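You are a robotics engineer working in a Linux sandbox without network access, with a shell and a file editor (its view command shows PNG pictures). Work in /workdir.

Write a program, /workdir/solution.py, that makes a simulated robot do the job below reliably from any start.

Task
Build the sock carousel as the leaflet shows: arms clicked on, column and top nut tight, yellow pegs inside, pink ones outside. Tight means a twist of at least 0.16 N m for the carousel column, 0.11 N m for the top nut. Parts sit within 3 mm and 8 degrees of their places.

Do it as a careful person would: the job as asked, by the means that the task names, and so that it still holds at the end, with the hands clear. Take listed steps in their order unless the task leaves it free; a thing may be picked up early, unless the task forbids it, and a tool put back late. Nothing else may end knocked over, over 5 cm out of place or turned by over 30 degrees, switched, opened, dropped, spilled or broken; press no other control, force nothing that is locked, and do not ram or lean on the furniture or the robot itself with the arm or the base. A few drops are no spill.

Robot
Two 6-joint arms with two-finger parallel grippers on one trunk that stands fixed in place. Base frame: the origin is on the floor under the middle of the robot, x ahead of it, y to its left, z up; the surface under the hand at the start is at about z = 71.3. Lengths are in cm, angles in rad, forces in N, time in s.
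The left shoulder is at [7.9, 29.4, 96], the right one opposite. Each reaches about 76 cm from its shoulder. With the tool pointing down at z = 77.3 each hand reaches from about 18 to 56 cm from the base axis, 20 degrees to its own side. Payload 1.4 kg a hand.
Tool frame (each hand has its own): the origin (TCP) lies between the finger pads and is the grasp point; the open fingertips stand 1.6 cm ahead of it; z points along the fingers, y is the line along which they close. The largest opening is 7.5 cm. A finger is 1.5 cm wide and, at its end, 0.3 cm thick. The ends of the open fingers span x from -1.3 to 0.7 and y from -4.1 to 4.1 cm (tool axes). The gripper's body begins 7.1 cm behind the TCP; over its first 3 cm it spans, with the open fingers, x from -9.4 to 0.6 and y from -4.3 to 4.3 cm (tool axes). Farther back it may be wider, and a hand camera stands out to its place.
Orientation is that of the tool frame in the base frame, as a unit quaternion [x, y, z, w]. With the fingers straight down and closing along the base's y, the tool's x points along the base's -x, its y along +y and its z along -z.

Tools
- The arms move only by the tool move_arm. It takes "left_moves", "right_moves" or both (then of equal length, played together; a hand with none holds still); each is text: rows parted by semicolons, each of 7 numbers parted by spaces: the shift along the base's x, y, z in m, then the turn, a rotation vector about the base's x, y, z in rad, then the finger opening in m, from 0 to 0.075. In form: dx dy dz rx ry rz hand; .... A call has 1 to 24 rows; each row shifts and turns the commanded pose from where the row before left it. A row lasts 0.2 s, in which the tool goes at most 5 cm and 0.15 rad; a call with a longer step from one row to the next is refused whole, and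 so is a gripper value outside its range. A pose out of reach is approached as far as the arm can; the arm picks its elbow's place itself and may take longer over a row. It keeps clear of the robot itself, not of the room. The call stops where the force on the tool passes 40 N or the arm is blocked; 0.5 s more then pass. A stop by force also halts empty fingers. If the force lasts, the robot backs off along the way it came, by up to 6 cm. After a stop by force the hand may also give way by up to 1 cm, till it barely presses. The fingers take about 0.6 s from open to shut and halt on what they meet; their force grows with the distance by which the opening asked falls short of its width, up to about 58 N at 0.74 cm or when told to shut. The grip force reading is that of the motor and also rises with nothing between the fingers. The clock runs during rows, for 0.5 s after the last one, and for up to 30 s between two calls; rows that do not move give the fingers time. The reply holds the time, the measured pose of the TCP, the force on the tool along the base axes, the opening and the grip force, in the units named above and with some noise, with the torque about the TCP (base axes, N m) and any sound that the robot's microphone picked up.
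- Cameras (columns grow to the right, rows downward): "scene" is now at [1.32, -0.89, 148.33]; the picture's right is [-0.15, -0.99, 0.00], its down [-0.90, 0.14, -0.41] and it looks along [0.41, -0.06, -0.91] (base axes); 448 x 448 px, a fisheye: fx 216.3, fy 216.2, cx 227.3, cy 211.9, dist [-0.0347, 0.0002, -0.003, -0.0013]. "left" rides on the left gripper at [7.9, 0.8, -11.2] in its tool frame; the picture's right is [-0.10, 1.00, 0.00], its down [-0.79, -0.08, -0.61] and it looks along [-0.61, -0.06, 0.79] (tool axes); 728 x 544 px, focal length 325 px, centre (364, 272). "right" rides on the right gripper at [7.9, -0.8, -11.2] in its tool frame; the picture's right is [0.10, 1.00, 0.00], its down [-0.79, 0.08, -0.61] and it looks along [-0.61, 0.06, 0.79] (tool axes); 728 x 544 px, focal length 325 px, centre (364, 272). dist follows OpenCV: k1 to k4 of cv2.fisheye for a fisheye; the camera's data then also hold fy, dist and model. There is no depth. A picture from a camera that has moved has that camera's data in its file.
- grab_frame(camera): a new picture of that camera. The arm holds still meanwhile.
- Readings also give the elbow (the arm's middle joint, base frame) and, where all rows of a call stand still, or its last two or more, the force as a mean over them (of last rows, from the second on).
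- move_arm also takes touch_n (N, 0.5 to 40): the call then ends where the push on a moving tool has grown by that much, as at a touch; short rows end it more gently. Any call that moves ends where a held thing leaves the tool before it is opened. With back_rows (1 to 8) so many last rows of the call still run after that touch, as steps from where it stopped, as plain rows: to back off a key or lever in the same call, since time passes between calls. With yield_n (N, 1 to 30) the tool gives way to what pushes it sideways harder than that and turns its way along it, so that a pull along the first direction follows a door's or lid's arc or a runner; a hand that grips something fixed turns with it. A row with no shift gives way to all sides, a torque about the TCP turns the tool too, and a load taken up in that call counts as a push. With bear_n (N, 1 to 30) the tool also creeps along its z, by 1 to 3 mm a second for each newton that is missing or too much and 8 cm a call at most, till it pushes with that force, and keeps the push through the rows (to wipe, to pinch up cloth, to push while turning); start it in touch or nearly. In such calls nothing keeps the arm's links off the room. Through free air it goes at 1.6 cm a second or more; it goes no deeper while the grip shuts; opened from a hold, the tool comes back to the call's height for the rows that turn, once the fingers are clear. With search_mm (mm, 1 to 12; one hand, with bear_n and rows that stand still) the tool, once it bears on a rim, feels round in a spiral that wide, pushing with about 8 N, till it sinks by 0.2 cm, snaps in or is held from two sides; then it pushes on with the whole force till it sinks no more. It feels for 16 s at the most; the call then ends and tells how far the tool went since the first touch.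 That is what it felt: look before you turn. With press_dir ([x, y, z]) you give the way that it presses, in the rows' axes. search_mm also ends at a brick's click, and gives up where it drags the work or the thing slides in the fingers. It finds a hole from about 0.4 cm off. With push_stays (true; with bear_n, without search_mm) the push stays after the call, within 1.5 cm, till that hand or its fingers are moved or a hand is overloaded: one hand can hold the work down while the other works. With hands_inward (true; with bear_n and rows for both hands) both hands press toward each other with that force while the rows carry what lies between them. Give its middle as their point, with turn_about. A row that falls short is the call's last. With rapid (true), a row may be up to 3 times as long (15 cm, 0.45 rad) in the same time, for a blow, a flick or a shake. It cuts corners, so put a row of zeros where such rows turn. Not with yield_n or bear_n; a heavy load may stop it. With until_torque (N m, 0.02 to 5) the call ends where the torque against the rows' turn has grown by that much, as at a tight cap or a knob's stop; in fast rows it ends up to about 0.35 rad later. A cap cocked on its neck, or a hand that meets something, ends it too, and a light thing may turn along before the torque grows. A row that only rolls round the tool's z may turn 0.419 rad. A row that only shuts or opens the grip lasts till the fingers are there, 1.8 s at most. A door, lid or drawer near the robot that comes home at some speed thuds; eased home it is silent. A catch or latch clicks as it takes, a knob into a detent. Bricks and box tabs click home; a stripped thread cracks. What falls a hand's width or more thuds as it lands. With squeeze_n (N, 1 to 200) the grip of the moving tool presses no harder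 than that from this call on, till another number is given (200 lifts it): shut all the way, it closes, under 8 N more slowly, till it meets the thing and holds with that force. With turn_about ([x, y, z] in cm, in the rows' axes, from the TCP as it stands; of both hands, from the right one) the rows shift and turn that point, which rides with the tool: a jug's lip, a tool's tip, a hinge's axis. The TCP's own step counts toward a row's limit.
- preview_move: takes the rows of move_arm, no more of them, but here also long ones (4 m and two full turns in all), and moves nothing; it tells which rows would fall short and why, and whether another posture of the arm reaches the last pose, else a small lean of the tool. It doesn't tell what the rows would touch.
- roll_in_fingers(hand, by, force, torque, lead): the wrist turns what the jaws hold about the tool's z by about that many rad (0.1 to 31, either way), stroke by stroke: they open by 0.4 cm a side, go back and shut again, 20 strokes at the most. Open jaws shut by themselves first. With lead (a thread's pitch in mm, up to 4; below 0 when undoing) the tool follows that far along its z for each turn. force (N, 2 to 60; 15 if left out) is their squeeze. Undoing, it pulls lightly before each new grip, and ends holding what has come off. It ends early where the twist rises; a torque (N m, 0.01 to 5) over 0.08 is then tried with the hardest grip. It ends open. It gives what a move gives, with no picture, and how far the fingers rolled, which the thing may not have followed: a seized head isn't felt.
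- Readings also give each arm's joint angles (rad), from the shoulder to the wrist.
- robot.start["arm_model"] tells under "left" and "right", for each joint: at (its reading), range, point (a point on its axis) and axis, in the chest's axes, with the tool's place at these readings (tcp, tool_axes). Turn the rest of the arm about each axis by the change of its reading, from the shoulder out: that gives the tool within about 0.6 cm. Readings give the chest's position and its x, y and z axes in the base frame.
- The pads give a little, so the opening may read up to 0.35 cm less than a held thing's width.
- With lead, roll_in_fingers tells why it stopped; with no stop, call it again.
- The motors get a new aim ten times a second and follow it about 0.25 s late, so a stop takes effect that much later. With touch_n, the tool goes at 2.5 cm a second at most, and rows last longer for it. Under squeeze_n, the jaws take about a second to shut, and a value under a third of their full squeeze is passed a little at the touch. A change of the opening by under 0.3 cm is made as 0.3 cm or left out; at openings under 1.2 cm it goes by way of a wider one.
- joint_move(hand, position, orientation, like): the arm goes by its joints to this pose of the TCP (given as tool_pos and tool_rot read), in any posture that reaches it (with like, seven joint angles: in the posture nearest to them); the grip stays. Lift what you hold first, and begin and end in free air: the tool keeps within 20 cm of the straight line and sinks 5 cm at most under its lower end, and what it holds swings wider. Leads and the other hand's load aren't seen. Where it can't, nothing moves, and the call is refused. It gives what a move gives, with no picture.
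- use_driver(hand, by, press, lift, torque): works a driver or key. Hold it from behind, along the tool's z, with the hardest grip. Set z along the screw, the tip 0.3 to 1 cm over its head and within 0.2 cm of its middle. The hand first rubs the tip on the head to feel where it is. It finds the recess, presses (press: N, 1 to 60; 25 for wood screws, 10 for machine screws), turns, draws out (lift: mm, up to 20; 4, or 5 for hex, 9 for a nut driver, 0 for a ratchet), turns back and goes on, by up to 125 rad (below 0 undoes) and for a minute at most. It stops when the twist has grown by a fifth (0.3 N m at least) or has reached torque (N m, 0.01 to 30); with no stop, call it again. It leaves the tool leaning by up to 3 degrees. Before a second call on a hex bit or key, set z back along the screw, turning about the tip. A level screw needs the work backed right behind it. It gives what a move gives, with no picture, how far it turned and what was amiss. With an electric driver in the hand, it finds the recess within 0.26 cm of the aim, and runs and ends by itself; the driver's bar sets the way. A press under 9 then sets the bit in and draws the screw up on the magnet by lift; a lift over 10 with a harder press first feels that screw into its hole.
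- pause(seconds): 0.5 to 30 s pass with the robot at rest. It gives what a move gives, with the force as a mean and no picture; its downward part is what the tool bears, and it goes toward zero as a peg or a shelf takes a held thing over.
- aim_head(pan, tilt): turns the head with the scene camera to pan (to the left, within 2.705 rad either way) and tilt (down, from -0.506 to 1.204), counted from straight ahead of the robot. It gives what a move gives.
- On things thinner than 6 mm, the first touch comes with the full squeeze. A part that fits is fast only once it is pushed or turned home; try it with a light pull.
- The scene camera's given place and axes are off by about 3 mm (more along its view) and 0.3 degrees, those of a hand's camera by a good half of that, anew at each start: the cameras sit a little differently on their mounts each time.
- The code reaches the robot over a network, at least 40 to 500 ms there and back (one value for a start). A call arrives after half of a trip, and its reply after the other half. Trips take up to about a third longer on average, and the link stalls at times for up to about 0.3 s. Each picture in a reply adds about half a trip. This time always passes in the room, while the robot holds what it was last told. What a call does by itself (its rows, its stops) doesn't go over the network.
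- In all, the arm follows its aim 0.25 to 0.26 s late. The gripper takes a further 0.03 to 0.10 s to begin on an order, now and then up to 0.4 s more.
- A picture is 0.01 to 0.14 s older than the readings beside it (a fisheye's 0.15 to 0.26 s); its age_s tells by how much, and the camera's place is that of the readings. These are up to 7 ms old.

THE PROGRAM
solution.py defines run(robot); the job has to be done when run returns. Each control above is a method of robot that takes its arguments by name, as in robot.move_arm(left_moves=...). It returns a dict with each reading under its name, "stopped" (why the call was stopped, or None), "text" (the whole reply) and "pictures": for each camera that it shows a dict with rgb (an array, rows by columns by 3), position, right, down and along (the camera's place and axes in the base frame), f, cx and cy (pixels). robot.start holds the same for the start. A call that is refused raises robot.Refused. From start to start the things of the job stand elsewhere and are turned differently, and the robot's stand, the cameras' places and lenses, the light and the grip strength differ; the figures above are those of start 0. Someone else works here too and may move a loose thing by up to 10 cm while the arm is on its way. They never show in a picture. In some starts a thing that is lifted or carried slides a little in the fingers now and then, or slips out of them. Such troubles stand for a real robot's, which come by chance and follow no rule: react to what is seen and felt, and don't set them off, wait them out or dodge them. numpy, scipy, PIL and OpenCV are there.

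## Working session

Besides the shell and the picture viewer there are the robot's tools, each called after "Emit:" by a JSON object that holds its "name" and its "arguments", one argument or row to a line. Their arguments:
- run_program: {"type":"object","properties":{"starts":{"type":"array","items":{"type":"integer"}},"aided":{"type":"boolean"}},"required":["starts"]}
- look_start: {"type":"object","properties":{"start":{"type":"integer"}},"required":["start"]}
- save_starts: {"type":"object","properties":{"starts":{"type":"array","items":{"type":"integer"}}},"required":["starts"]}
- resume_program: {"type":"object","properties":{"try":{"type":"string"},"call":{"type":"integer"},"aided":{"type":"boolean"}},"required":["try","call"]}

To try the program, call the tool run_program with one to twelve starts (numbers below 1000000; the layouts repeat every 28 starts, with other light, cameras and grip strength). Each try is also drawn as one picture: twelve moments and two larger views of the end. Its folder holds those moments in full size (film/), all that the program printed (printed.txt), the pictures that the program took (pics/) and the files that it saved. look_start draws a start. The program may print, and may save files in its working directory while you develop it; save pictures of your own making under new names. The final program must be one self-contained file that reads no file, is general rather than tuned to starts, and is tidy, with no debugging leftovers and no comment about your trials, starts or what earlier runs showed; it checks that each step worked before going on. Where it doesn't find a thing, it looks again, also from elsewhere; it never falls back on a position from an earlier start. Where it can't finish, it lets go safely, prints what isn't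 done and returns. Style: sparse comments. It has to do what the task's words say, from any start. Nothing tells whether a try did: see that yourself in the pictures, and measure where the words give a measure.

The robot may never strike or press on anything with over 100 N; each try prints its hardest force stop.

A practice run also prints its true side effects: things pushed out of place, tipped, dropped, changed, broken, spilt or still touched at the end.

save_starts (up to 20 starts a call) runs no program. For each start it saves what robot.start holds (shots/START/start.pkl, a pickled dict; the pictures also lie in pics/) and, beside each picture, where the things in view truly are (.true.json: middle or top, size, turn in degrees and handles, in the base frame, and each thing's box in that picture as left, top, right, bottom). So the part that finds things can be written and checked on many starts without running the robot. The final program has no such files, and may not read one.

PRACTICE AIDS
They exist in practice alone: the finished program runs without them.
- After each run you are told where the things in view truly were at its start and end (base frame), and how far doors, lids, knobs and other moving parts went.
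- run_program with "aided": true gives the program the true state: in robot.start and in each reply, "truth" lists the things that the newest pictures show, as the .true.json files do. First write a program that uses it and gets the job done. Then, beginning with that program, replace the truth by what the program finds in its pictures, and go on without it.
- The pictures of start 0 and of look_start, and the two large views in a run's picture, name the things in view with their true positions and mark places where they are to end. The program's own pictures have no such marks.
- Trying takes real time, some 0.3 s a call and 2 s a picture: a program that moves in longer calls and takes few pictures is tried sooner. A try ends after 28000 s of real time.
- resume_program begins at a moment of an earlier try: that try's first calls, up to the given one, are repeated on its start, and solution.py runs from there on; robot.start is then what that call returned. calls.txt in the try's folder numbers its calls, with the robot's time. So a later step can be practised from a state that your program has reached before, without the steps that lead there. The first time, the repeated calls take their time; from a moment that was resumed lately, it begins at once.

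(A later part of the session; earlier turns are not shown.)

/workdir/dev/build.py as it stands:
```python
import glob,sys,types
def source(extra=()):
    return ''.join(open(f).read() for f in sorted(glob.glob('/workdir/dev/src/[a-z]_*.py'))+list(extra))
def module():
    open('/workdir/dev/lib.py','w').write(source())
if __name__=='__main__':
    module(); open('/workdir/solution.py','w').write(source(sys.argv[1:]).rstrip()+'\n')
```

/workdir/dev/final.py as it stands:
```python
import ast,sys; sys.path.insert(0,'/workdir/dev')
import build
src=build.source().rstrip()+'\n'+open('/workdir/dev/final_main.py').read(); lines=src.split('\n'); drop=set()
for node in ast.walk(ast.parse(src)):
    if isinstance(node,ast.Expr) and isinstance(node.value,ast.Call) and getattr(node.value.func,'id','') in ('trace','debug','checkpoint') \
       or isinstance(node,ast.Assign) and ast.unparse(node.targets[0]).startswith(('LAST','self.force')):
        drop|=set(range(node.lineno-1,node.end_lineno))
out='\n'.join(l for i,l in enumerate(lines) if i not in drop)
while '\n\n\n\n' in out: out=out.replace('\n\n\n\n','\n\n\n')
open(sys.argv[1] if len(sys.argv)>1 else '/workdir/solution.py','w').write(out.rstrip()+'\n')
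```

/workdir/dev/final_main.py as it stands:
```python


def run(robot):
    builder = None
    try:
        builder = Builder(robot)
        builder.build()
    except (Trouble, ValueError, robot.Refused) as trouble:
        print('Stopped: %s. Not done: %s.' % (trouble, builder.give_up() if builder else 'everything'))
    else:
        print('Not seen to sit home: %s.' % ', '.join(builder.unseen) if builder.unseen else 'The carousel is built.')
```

```bash
cd /workdir && diff -r dev/src dev/src095 && echo same; python3 dev/final.py && python3 dev/lint.py solution.py; wc solution.py; cp solution.py dev/final095.py; ls runs | tail -5
```

```text
same
unused top ['run']
lines 3020 max 120 over 120: 0 over 130: 0
  3019  18629 157589 solution.py
095_start158
095_start159
095_start160
095_start161
095_start162
```

```bash
cd /workdir && grep -n '#' solution.py | head -100; grep -n 'print(' solution.py; grep -n -i -E 'truth|open\(|pickle|imwrite|debug|trace|earlier|start [0-9]' solution.py | head -30
```

```text
20:# ---------------------------------------------------------------- geometry
108:# ---------------------------------------------------------------- the parts
296:# ---------------------------------------------------------------- pictures
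713:# ---------------------------------------------------------------- the room
783:# ---------------------------------------------------------------- the arms' geometry
790:# mass in kg, the link that bears it and its place on that link
792:# what the readings may be off by: joint zeros, shoulder's pose, camera's mount, flex per N m, play
891:# ---------------------------------------------------------------- the map
1106:# ---------------------------------------------------------------- free space
1221:# ---------------------------------------------------------------- ways to hold a part
1303:# grips for fitting a part: the camera sees both the part and its slot
1307:# grips for moving a part about on the table
1323:# how a standing peg comes to rest between the pads: its turn and its width there
1389:# ---------------------------------------------------------------- moving a hand
1627:# ---------------------------------------------------------------- the job
1978:                    # the flank of a leaning finger is a wedge, and drives the part off its way
2034:# ---------------------------------------------------------------- the carousel
2175:        # a quarter turn off, most edges still match, so the colour round each pin tells which ones bear arms
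2187:        # from low down, a bare foot also half matches what stands behind it
2254:# ---------------------------------------------------------------- building
2326:# poses from which an arm falls to where it lies: over its end, with its other face up, and off its edge
2404:        # this posture is shunned from now on, unless the grip takes
2538:                # an arm looks the same from both faces, but it clicks only the right way up
2779:            # one that seemed to have come off may be in its place after all
2846:                print('Trying again:', trouble)
3017:        print('Stopped: %s. Not done: %s.' % (trouble, builder.give_up() if builder else 'everything'))
3019:        print('Not seen to sit home: %s.' % ', '.join(builder.unseen) if builder.unseen else 'The carousel is built.')
```

```bash
cd /workdir && sed -n 1,420p solution.py
```

```text
"""Builds the sock carousel: column, hub, four arms, top nut, yellow pegs inside, pink pegs outside.

Lengths are in cm and angles in rad. A pose is a 4 x 4 matrix in the base frame.
"""
import copy
from contextlib import suppress
from dataclasses import dataclass, field, replace
from functools import reduce
from itertools import islice, product

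import cv2
import numpy as np
from scipy.spatial.transform import Rotation

PI = np.pi
X, Y, Z = np.eye(3)
TABLE = 74.0


# ---------------------------------------------------------------- geometry

def spin(vector):
    vector = np.asarray(vector, float)
    return Rotation.from_rotvec(vector.reshape(-1, 3)).as_matrix().reshape(vector.shape[:-1] + (3, 3))


def angles(matrix):
    return Rotation.from_matrix(matrix.reshape(-1, 3, 3)).as_rotvec().reshape(matrix.shape[:-1])


def pose(at=(0, 0, 0), turn=(0, 0, 0)):
    out = np.zeros(np.broadcast_shapes(np.shape(at), np.shape(turn))[:-1] + (4, 4))
    out[..., :3, :3], out[..., :3, 3], out[..., 3, 3] = spin(turn), at, 1
    return out


def about(axis, angle):
    return pose(turn=np.multiply.outer(angle, axis))


def inverse(frame):
    return np.linalg.inv(frame)


def carry(frame, points):
    return points @ np.swapaxes(frame[..., :3, :3], -1, -2) + frame[..., None, :3, 3]


def point(frame, local):
    return frame[..., :3, :3] @ np.asarray(local, float) + frame[..., :3, 3]


def nudge(frame, step):
    """Shifts a pose and turns it about its own origin, both along the base axes."""
    step = np.asarray(step, float)
    out = pose(frame[..., :3, 3] + step[..., :3], step[..., 3:])
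    out[..., :3, :3] = out[..., :3, :3] @ frame[..., :3, :3]
    return out


def shifted(frame, shift):
    return pose(shift) @ frame


def gap(frame, origin):
    """The step that nudges origin into frame."""
    turn = frame[..., :3, :3] @ np.swapaxes(origin[..., :3, :3], -1, -2)
    return np.concatenate([frame[..., :3, 3] - origin[..., :3, 3], angles(turn)], -1)


def length(vector):
    return np.linalg.norm(vector, axis=-1)


def unit(vector):
    return vector / (length(vector)[..., None] + 1e-12)


def skew(vector):
    return np.swapaxes(np.cross(vector[..., None, :], np.eye(3)), -1, -2)


def lever(arm):
    """Takes a step about one point to the same step about the point that lies arm away."""
    out = np.tile(np.eye(6), arm.shape[:-1] + (1, 1))
    out[..., :3, 3:] = -skew(arm)
    return out


def both(rotation):
    out = np.zeros(rotation.shape[:-2] + (6, 6))
    out[..., :3, :3] = out[..., 3:, 3:] = rotation
    return out


def heading(vector):
    return np.arctan2(vector[..., 1], vector[..., 0])


def wrap(angle, period=2 * PI):
    return (angle + period / 2) % period - period / 2


def outward(angle):
    return np.stack([np.cos(angle), np.sin(angle), np.zeros_like(angle)], -1)


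# ---------------------------------------------------------------- the parts

def ring(radius, z, sides=32):
    return radius * outward(np.arange(sides) * 2 * PI / sides) + z * Z


def oblong(half_x, half_y, z, x=0.0, y=0.0):
    return np.array([[x + a * half_x, y + b * half_y, z] for a, b in ((1, -1), (1, 1), (-1, 1), (-1, -1))])


class Shape:
    """Convex solids, each lofted through level outlines, with the edges that a picture can show."""

    def __init__(self):
        self.solids, self.planes, self.holes, self.edge_list, self.colour = [], [], [], [], None

    def solid(self, *levels, creases=(), outline=True):
        levels = np.array(levels)
        following = np.roll(levels, -1, 1)
        sides = unit(np.cross(following[:-1] - levels[:-1], levels[1:] - levels[:-1]))
        top = np.tile(Z, (1, levels.shape[1], 1))
        faces = np.concatenate([-top, sides, top])
        for i, k in np.ndindex(levels.shape[:2]):
            if outline or i in creases:
                self.edge_list.append((levels[i, k], following[i, k], faces[i, k], faces[i + 1, k], i in creases))
            if outline and i + 1 < len(levels):
                self.edge_list.append((levels[i, k], levels[i + 1, k], sides[i, k - 1], sides[i, k], False))
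        self.solids.append(levels.reshape(-1, 3))
        self.planes.append((np.vstack([sides.reshape(-1, 3), -Z, Z]),
                            np.r_[(sides * levels[:-1]).sum(2).ravel(), -levels[0, 0, 2], levels[-1, 0, 2]]))
        return self.finish()

    def hole(self, rim, facing=Z):
        self.holes.append((rim, facing))
        self.edge_list += [(a, b, facing, facing, True) for a, b in zip(rim, np.roll(rim, -1, 0))]
        return self.finish()

    def add(self, other, frame):
        turn, at = frame[:3, :3], frame[:3, 3]
        self.solids += [carry(frame, solid) for solid in other.solids]
        self.planes += [(normals @ turn.T, offsets + normals @ turn.T @ at) for normals, offsets in other.planes]
        self.edge_list += [(turn @ a + at, turn @ b + at, turn @ face_a, turn @ face_b, crease)
                           for a, b, face_a, face_b, crease in other.edge_list]
        return self.finish()

    def finish(self):
        self.start, self.end, self.face_a, self.face_b, self.crease = map(np.array, zip(*self.edge_list))
        self.corners = np.vstack(self.solids)
        self.middle = (self.corners.min(0) + self.corners.max(0)) / 2
        self.radius = length(self.corners - self.middle).max()
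        return self

    def hides(self, points, eye, margin=-0.01):
        hidden = np.zeros(len(points), bool)
        for normals, offsets in self.planes:
            slope = (eye - points) @ normals.T + 1e-12
            reach = (offsets + margin - points @ normals.T) / slope
            hidden |= np.where(slope < 0, reach, 0).max(1) < np.where(slope > 0, reach, 1).min(1)
        return hidden

    def edges(self, eye, step):
        """Points on the edges seen from eye, with the edges' directions."""
        sight = eye - (self.start + self.end) / 2
        a, b = (sight * self.face_a).sum(1) > 0, (sight * self.face_b).sum(1) > 0
        shown = np.flatnonzero((a != b) | (self.crease & a & b))
        span = self.end[shown] - self.start[shown]
        count = np.maximum(1, np.round(length(span) / step - 1)).astype(int)
        index = np.repeat(np.arange(len(shown)), count)
        share = (np.arange(len(index)) - (np.cumsum(count) - count)[index] + 1) / (count[index] + 1)
        points = self.start[shown][index] + span[index] * share[:, None]
        free = ~self.hides(points, eye)
        return points[free], unit(span)[index][free], np.minimum(1, length(span) / count / step)[index][free]

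    def on_table(self, frame):
        return shifted(frame, (TABLE - carry(frame, self.corners)[:, 2].min()) * Z)


FOOT_TOP, STUD_TOP = 2.2, 3.6
COLLAR_TOP, SPINDLE_TOP, COLUMN_TOP = 8.5, 10.75, 11.9
HUB_TOP, PIN_TOP, PIN_RADIUS = 1.2, 2.1, 1.95
ARM_TOP, ARM_END, PIN_HOLE = 1.0, 4.9, -4.05
PEG_HOLES = {'yellow': 0.0, 'pink': 3.7}
PEG_NECK, PEG_TOP = 4.0, 5.3
NUT_TOP = 2.0
BLOCK_FLOOR = 0.6


def foot_shape():
    return (Shape().solid(ring(6.6, 0, 64), ring(6.6, 1.18, 64), ring(6.4, 1.38, 64), ring(2, FOOT_TOP, 64))
            .solid(ring(0.38, FOOT_TOP, 12), ring(0.38, STUD_TOP - 0.1, 12), ring(0.28, STUD_TOP, 12)))


def column_shape():
    return (Shape().solid(ring(1.7, 0), ring(1.7, 0.5), ring(1.31, 0.9))
            .solid(ring(1.31, 0.9), ring(1.3, 7.87))
            .solid(ring(1.6, 7.87), ring(1.6, COLLAR_TOP))
            .solid(ring(0.5, COLLAR_TOP, 16), ring(0.5, SPINDLE_TOP - 0.2, 16), ring(0.33, SPINDLE_TOP, 16))
            .solid(ring(0.28, SPINDLE_TOP, 12), ring(0.28, COLUMN_TOP, 12)))


def pins_shape(shape, shown):
    for x, y, _ in ring(PIN_RADIUS, 0, 4):
        shape.solid(oblong(0.4, 0.4, HUB_TOP, x, y), oblong(0.4, 0.4, PIN_TOP - 0.1, x, y),
                    oblong(0.3, 0.3, PIN_TOP, x, y), creases=[1] * shown, outline=shown)
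    return shape


def disc_shape():
    levels = ring(2.84, 0, 48), ring(2.9, 0.06, 48), ring(2.9, HUB_TOP - 0.06, 48), ring(2.84, HUB_TOP, 48)
    return Shape().solid(*levels).hole(ring(0.53, HUB_TOP, 16)).hole(ring(0.53, 0, 16), -Z)


def arm_shape():
    shape = Shape().solid(oblong(ARM_END, 0.9, 0), oblong(ARM_END, 0.9, ARM_TOP), creases=[1], outline=False)
    shape.hole(oblong(0.43, 0.43, ARM_TOP, PIN_HOLE))
    for x in PEG_HOLES.values():
        shape.hole(oblong(0.66, 0.46, ARM_TOP, x))
    return shape


def nut_shape():
    return (Shape().solid(ring(2.56, 0, 48), ring(2.6, 0.04, 48), ring(2.6, 0.37, 48), ring(2.56, 0.41, 48))
            .solid(ring(1.5, 0.41), ring(1.5, NUT_TOP - 0.2), ring(1.32, NUT_TOP)))


def rounded_box(half, radius, z):
    """The level outlines of a box with rounded edges whose middle is at height z."""
    polar, around = np.radians(np.mgrid[15:180:30, 15:360:30])
    ball = np.sin(polar)[..., None] * outward(around) - np.cos(polar)[..., None] * Z
    return radius * ball + np.sign(ball) * np.subtract(half, radius) + z * Z


def peg_shape():
    return (Shape().solid(oblong(0.26, 0.37, 0), oblong(0.59, 0.38, 0.66), oblong(0.59, 0.38, PEG_NECK + 0.02))
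            .solid(*rounded_box((1.0, 0.7, 0.65), 0.21, (PEG_NECK + PEG_TOP) / 2)))


@dataclass(eq=False)
class Kind:
    """fold: its symmetry about z. rests: the ways it lies on a table, each with the yaws to try and a handicap.
    perches: rough tilts in which it may lie on, or lean against, something else."""
    name: str
    colour: str
    count: int
    shape: Shape
    fold: int
    rests: list
    perches: np.ndarray = ()

    def __post_init__(self):
        self.shape.colour = self.colour

    def on_edge(self, frame):
        return self is ARM and abs(frame[2, 1]) > 0.9

    def like(self, frame, model):
        """The same pose, turned by the part's symmetry to lie nearest to model."""
        if self.on_edge(frame):
            return max(frame @ HALF_TURNS, key=lambda option: (option * model)[:3, :3].sum())
        local = frame[:3, :3].T @ model[:3, :3]
        angle = np.arctan2(local[1, 0] - local[0, 1], local[0, 0] + local[1, 1])
        return frame @ about(Z, angle - wrap(angle, 2 * PI / self.fold) if self.fold else angle)


def yaws(count, span):
    return np.arange(count) * span / count


UPRIGHT = np.eye(4)
HALF_TURNS = pose(ARM_TOP / 2 * Z, PI * np.array([0 * X, X, Y, Z])) @ pose(-ARM_TOP / 2 * Z)
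PEG_RESTS = [(UPRIGHT, yaws(12, PI), 0), (about(X, PI / 2 - 0.07), yaws(24, 2 * PI), 0.04),
             (about(Y, PI / 2 - 0.115), yaws(24, 2 * PI), 0.06)]
PEG_PERCHES = [about(axis, tilt) for axis in (X, Y) for tilt in (0.4, 0.8, 1.15, 1.5, 1.9)]
FOOT = Kind('foot', 'teal', 1, foot_shape(), 0, [(UPRIGHT, [0], 0)])
COLUMN = Kind('column', 'white', 1, column_shape(), 0,
              [(about(Y, PI / 2 + 0.01), yaws(36, 2 * PI), 0), (UPRIGHT, [0], 0)], about(Y, [1.33, 1.58, 1.83]))
HUB = Kind('hub', 'teal', 1, pins_shape(disc_shape(), False), 0, [(UPRIGHT, [0], 0)], [UPRIGHT])
DISC, PINS = disc_shape(), pins_shape(Shape(), True)
ARM_RESTS = [(UPRIGHT, yaws(48, 2 * PI), 0)] + [(about(X, tilt), yaws(24, PI) + turn, 0.05)
                                                for tilt in (-PI / 2, PI / 2) for turn in (0, PI)]
ARM = Kind('arm', 'white', 4, arm_shape(), 1, ARM_RESTS, about(Y, [-0.22, 0, 0.22]))
NUT = Kind('nut', 'teal', 1, nut_shape(), 0, [(UPRIGHT, [0], 0)], [UPRIGHT])
PEGS = {colour: Kind(colour + ' peg', colour, 4, peg_shape(), 2, PEG_RESTS, PEG_PERCHES) for colour in PEG_HOLES}
BLOCK = Kind('peg block', 'wood', 1, Shape().solid(oblong(4.5, 9, 0), oblong(4.5, 9, 2.4), creases=[1]), 2,
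             [(UPRIGHT, yaws(30, PI), 0)])
KINDS = [FOOT, COLUMN, HUB, ARM, NUT, *PEGS.values(), BLOCK]


# ---------------------------------------------------------------- pictures

def finger_shape(side):
    def level(back, front, thickness, z):
        return oblong((front - back) / 2, thickness / 2, z, (front + back) / 2, side * thickness / 2)
    return (Shape().solid(level(-2.2, 0.6, 0.6, 0), level(-0.7, 0.45, 0.3, 1.6))
            .solid(level(-4.0, 0.65, 1.3, -2), level(-2.2, 0.6, 0.6, 0))
            .solid(level(-6.3, 0.7, 2.6, -4), level(-4.0, 0.65, 1.3, -2))
            .solid(level(-10, 0.7, 2.6, -8), level(-10, 0.7, 2.6, -5.3), level(-6.3, 0.7, 2.6, -4)))


FINGERS = {side: finger_shape(side) for side in (-1, 1)}
PALM = Shape().solid(oblong(5.5, 5, -12, -4.8), oblong(5.5, 5, -5.7, -4.8))


def camera_pose(shot):
    frame = pose(shot['position'])
    u, _, v = np.linalg.svd(np.array([shot['right'], shot['down'], shot['along']]).T)
    frame[:3, :3] = u @ v
    return frame


def grow(mask, pixels):
    size = 2 * abs(int(pixels)) + 1
    kernel = cv2.getStructuringElement(cv2.MORPH_ELLIPSE, (size, size))
    return (cv2.dilate if pixels > 0 else cv2.erode)(mask.astype(np.uint8), kernel) > 0


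TINTS = {'yellow': (0.75, 0.75, -1.5), 'pink': (1.3, -2, 0.7)}


class Picture:
    """A pinhole picture with its colour masks. clear lies outside the outlines of all its covers; free also has what
    shows in front of them by its other colour; props is where a known part is seen."""

    def __init__(self, rgb, camera, focal, centre, grey):
        self.rgb, self.camera, self.focal, self.centre = rgb.astype(np.float32), camera, focal, np.array(centre)
        self.size = np.array(rgb.shape[1::-1])
        smooth = cv2.GaussianBlur(self.rgb, (0, 0), 0.8) * (grey.mean() / grey) + 3
        red, blue = np.log(smooth[..., 0] / smooth[..., 1]), np.log(smooth[..., 2] / smooth[..., 1])
        light = smooth.mean(2)
        table = (red < -0.1) & (red > -0.33) & (blue > 0.03)
        self.light = np.median(light[table]) if table.mean() > 0.02 else 2 * grey.mean()
        self.masks = {'table': table, 'teal': red < -0.42, 'pink': (red > 0.17) & (blue > 0.02),
                      'yellow': (blue < -0.3) & (blue + 2.2 * red < -0.2),
                      'wood': (red > 0.12) & (blue < -0.18) & (blue + 2.2 * red > -0.2),
                      'white': (np.abs(red) < 0.085) & (np.abs(blue) < 0.09) & (light > 0.8 * self.light)}
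        self.free = self.clear = np.ones(table.shape, bool)
        self.props = ~self.free
        self.covers, self.view, self.gamma = [], None, 2.7

    @property
    def eye(self):
        return self.camera[:3, 3]

    def project(self, points):
        local = (points - self.eye) @ self.camera[:3, :3]
        return local[..., :2] / np.maximum(local[..., 2:], 0.5) * self.focal + self.centre

    def index(self, points):
        pixels = np.round(self.project(points)).astype(int).clip(0, self.size - 1)
        return pixels[..., 1], pixels[..., 0]

    def depth(self, points):
        return (points - self.eye) @ self.camera[:3, 2]

    def cast(self, pixel, height):
        ray = self.camera[:3, :3] @ np.r_[(pixel - self.centre) / self.focal, 1]
        return self.eye + ray * (height - self.eye[2]) / min(ray[2], -1e-3)

    def shows(self, points, skip=None):
        pixels = self.project(points)
        shown = ((pixels >= 4) & (pixels < self.size - 4)).all(-1) & (self.depth(points) > 2)
        doubtful = np.flatnonzero(shown)[~self.clear[tuple(pixels[shown].astype(int).T[::-1])]]
        for shape, frame, margin in self.covers:
            if len(doubtful) and shape is not skip:
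                back = inverse(frame)
                shown[doubtful] &= ~shape.hides(carry(back, points[doubtful]), point(back, self.eye), margin)
        return shown

    def draw(self, shape, frame, corner=(0, 0), size=None, scale=1.0, holes=False):
        """The outline of a shape, filled, in a window of the picture."""
        mask = np.zeros(tuple(self.size if size is None else size)[::-1], np.uint8)

        def fill(points, value):
            points = carry(frame, points)
            if self.depth(points).max() > 0.5:
                pixels = (self.project(points) - corner + 0.5) * scale - 0.5
                cv2.fillConvexPoly(mask, cv2.convexHull(np.int32(pixels.clip(-5000, 5000) * 16)), value, cv2.LINE_8, 4)
        for solid in shape.solids:
            fill(solid, 1)
        for rim, facing in shape.holes if holes else ():
            if (self.eye - point(frame, rim[0])) @ frame[:3, :3] @ facing > 0:
                fill(rim, 0)
        return mask > 0

    def window(self, shape, frame, margin):
        pixels = self.project(carry(frame, shape.corners)).clip(-300, self.size + 300)
        corner = np.floor(pixels.min(0) - margin).astype(int)
        return corner, np.ceil(pixels.max(0) + margin).astype(int) - corner

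    def cover(self, shape, frame, margin):
        outside = ~grow(self.draw(shape, frame), 1.5 + abs(margin) * self.focal / 10)
        self.covers, self.clear = self.covers + [(shape, frame, margin)], self.clear & outside
        for colour in ('yellow', 'pink', 'teal', 'white'):
            if shape.colour not in (None, colour):
                outside = outside | self.masks[colour]
        self.free, self.props = self.free & outside, self.props | ~outside if shape.colour else self.props

    def covered(self, bodies, margin):
        twin = copy.copy(self)
        for shape, frame in bodies:
            twin.cover(shape, frame, margin)
        return twin

    def tinted(self, colour):
        """For the pegs' colours, a twin that shows how much there is of it rather than light and shade."""
        twin = copy.copy(self)
        if colour in TINTS:
            twin.rgb, twin.gamma = np.dstack([self.rgb @ np.float32(TINTS[colour])] * 3), 1
        return twin

    def cover_hand(self, tool, opening):
        self.cover(PALM, tool, 0.2)
        for side, finger in FINGERS.items():
```

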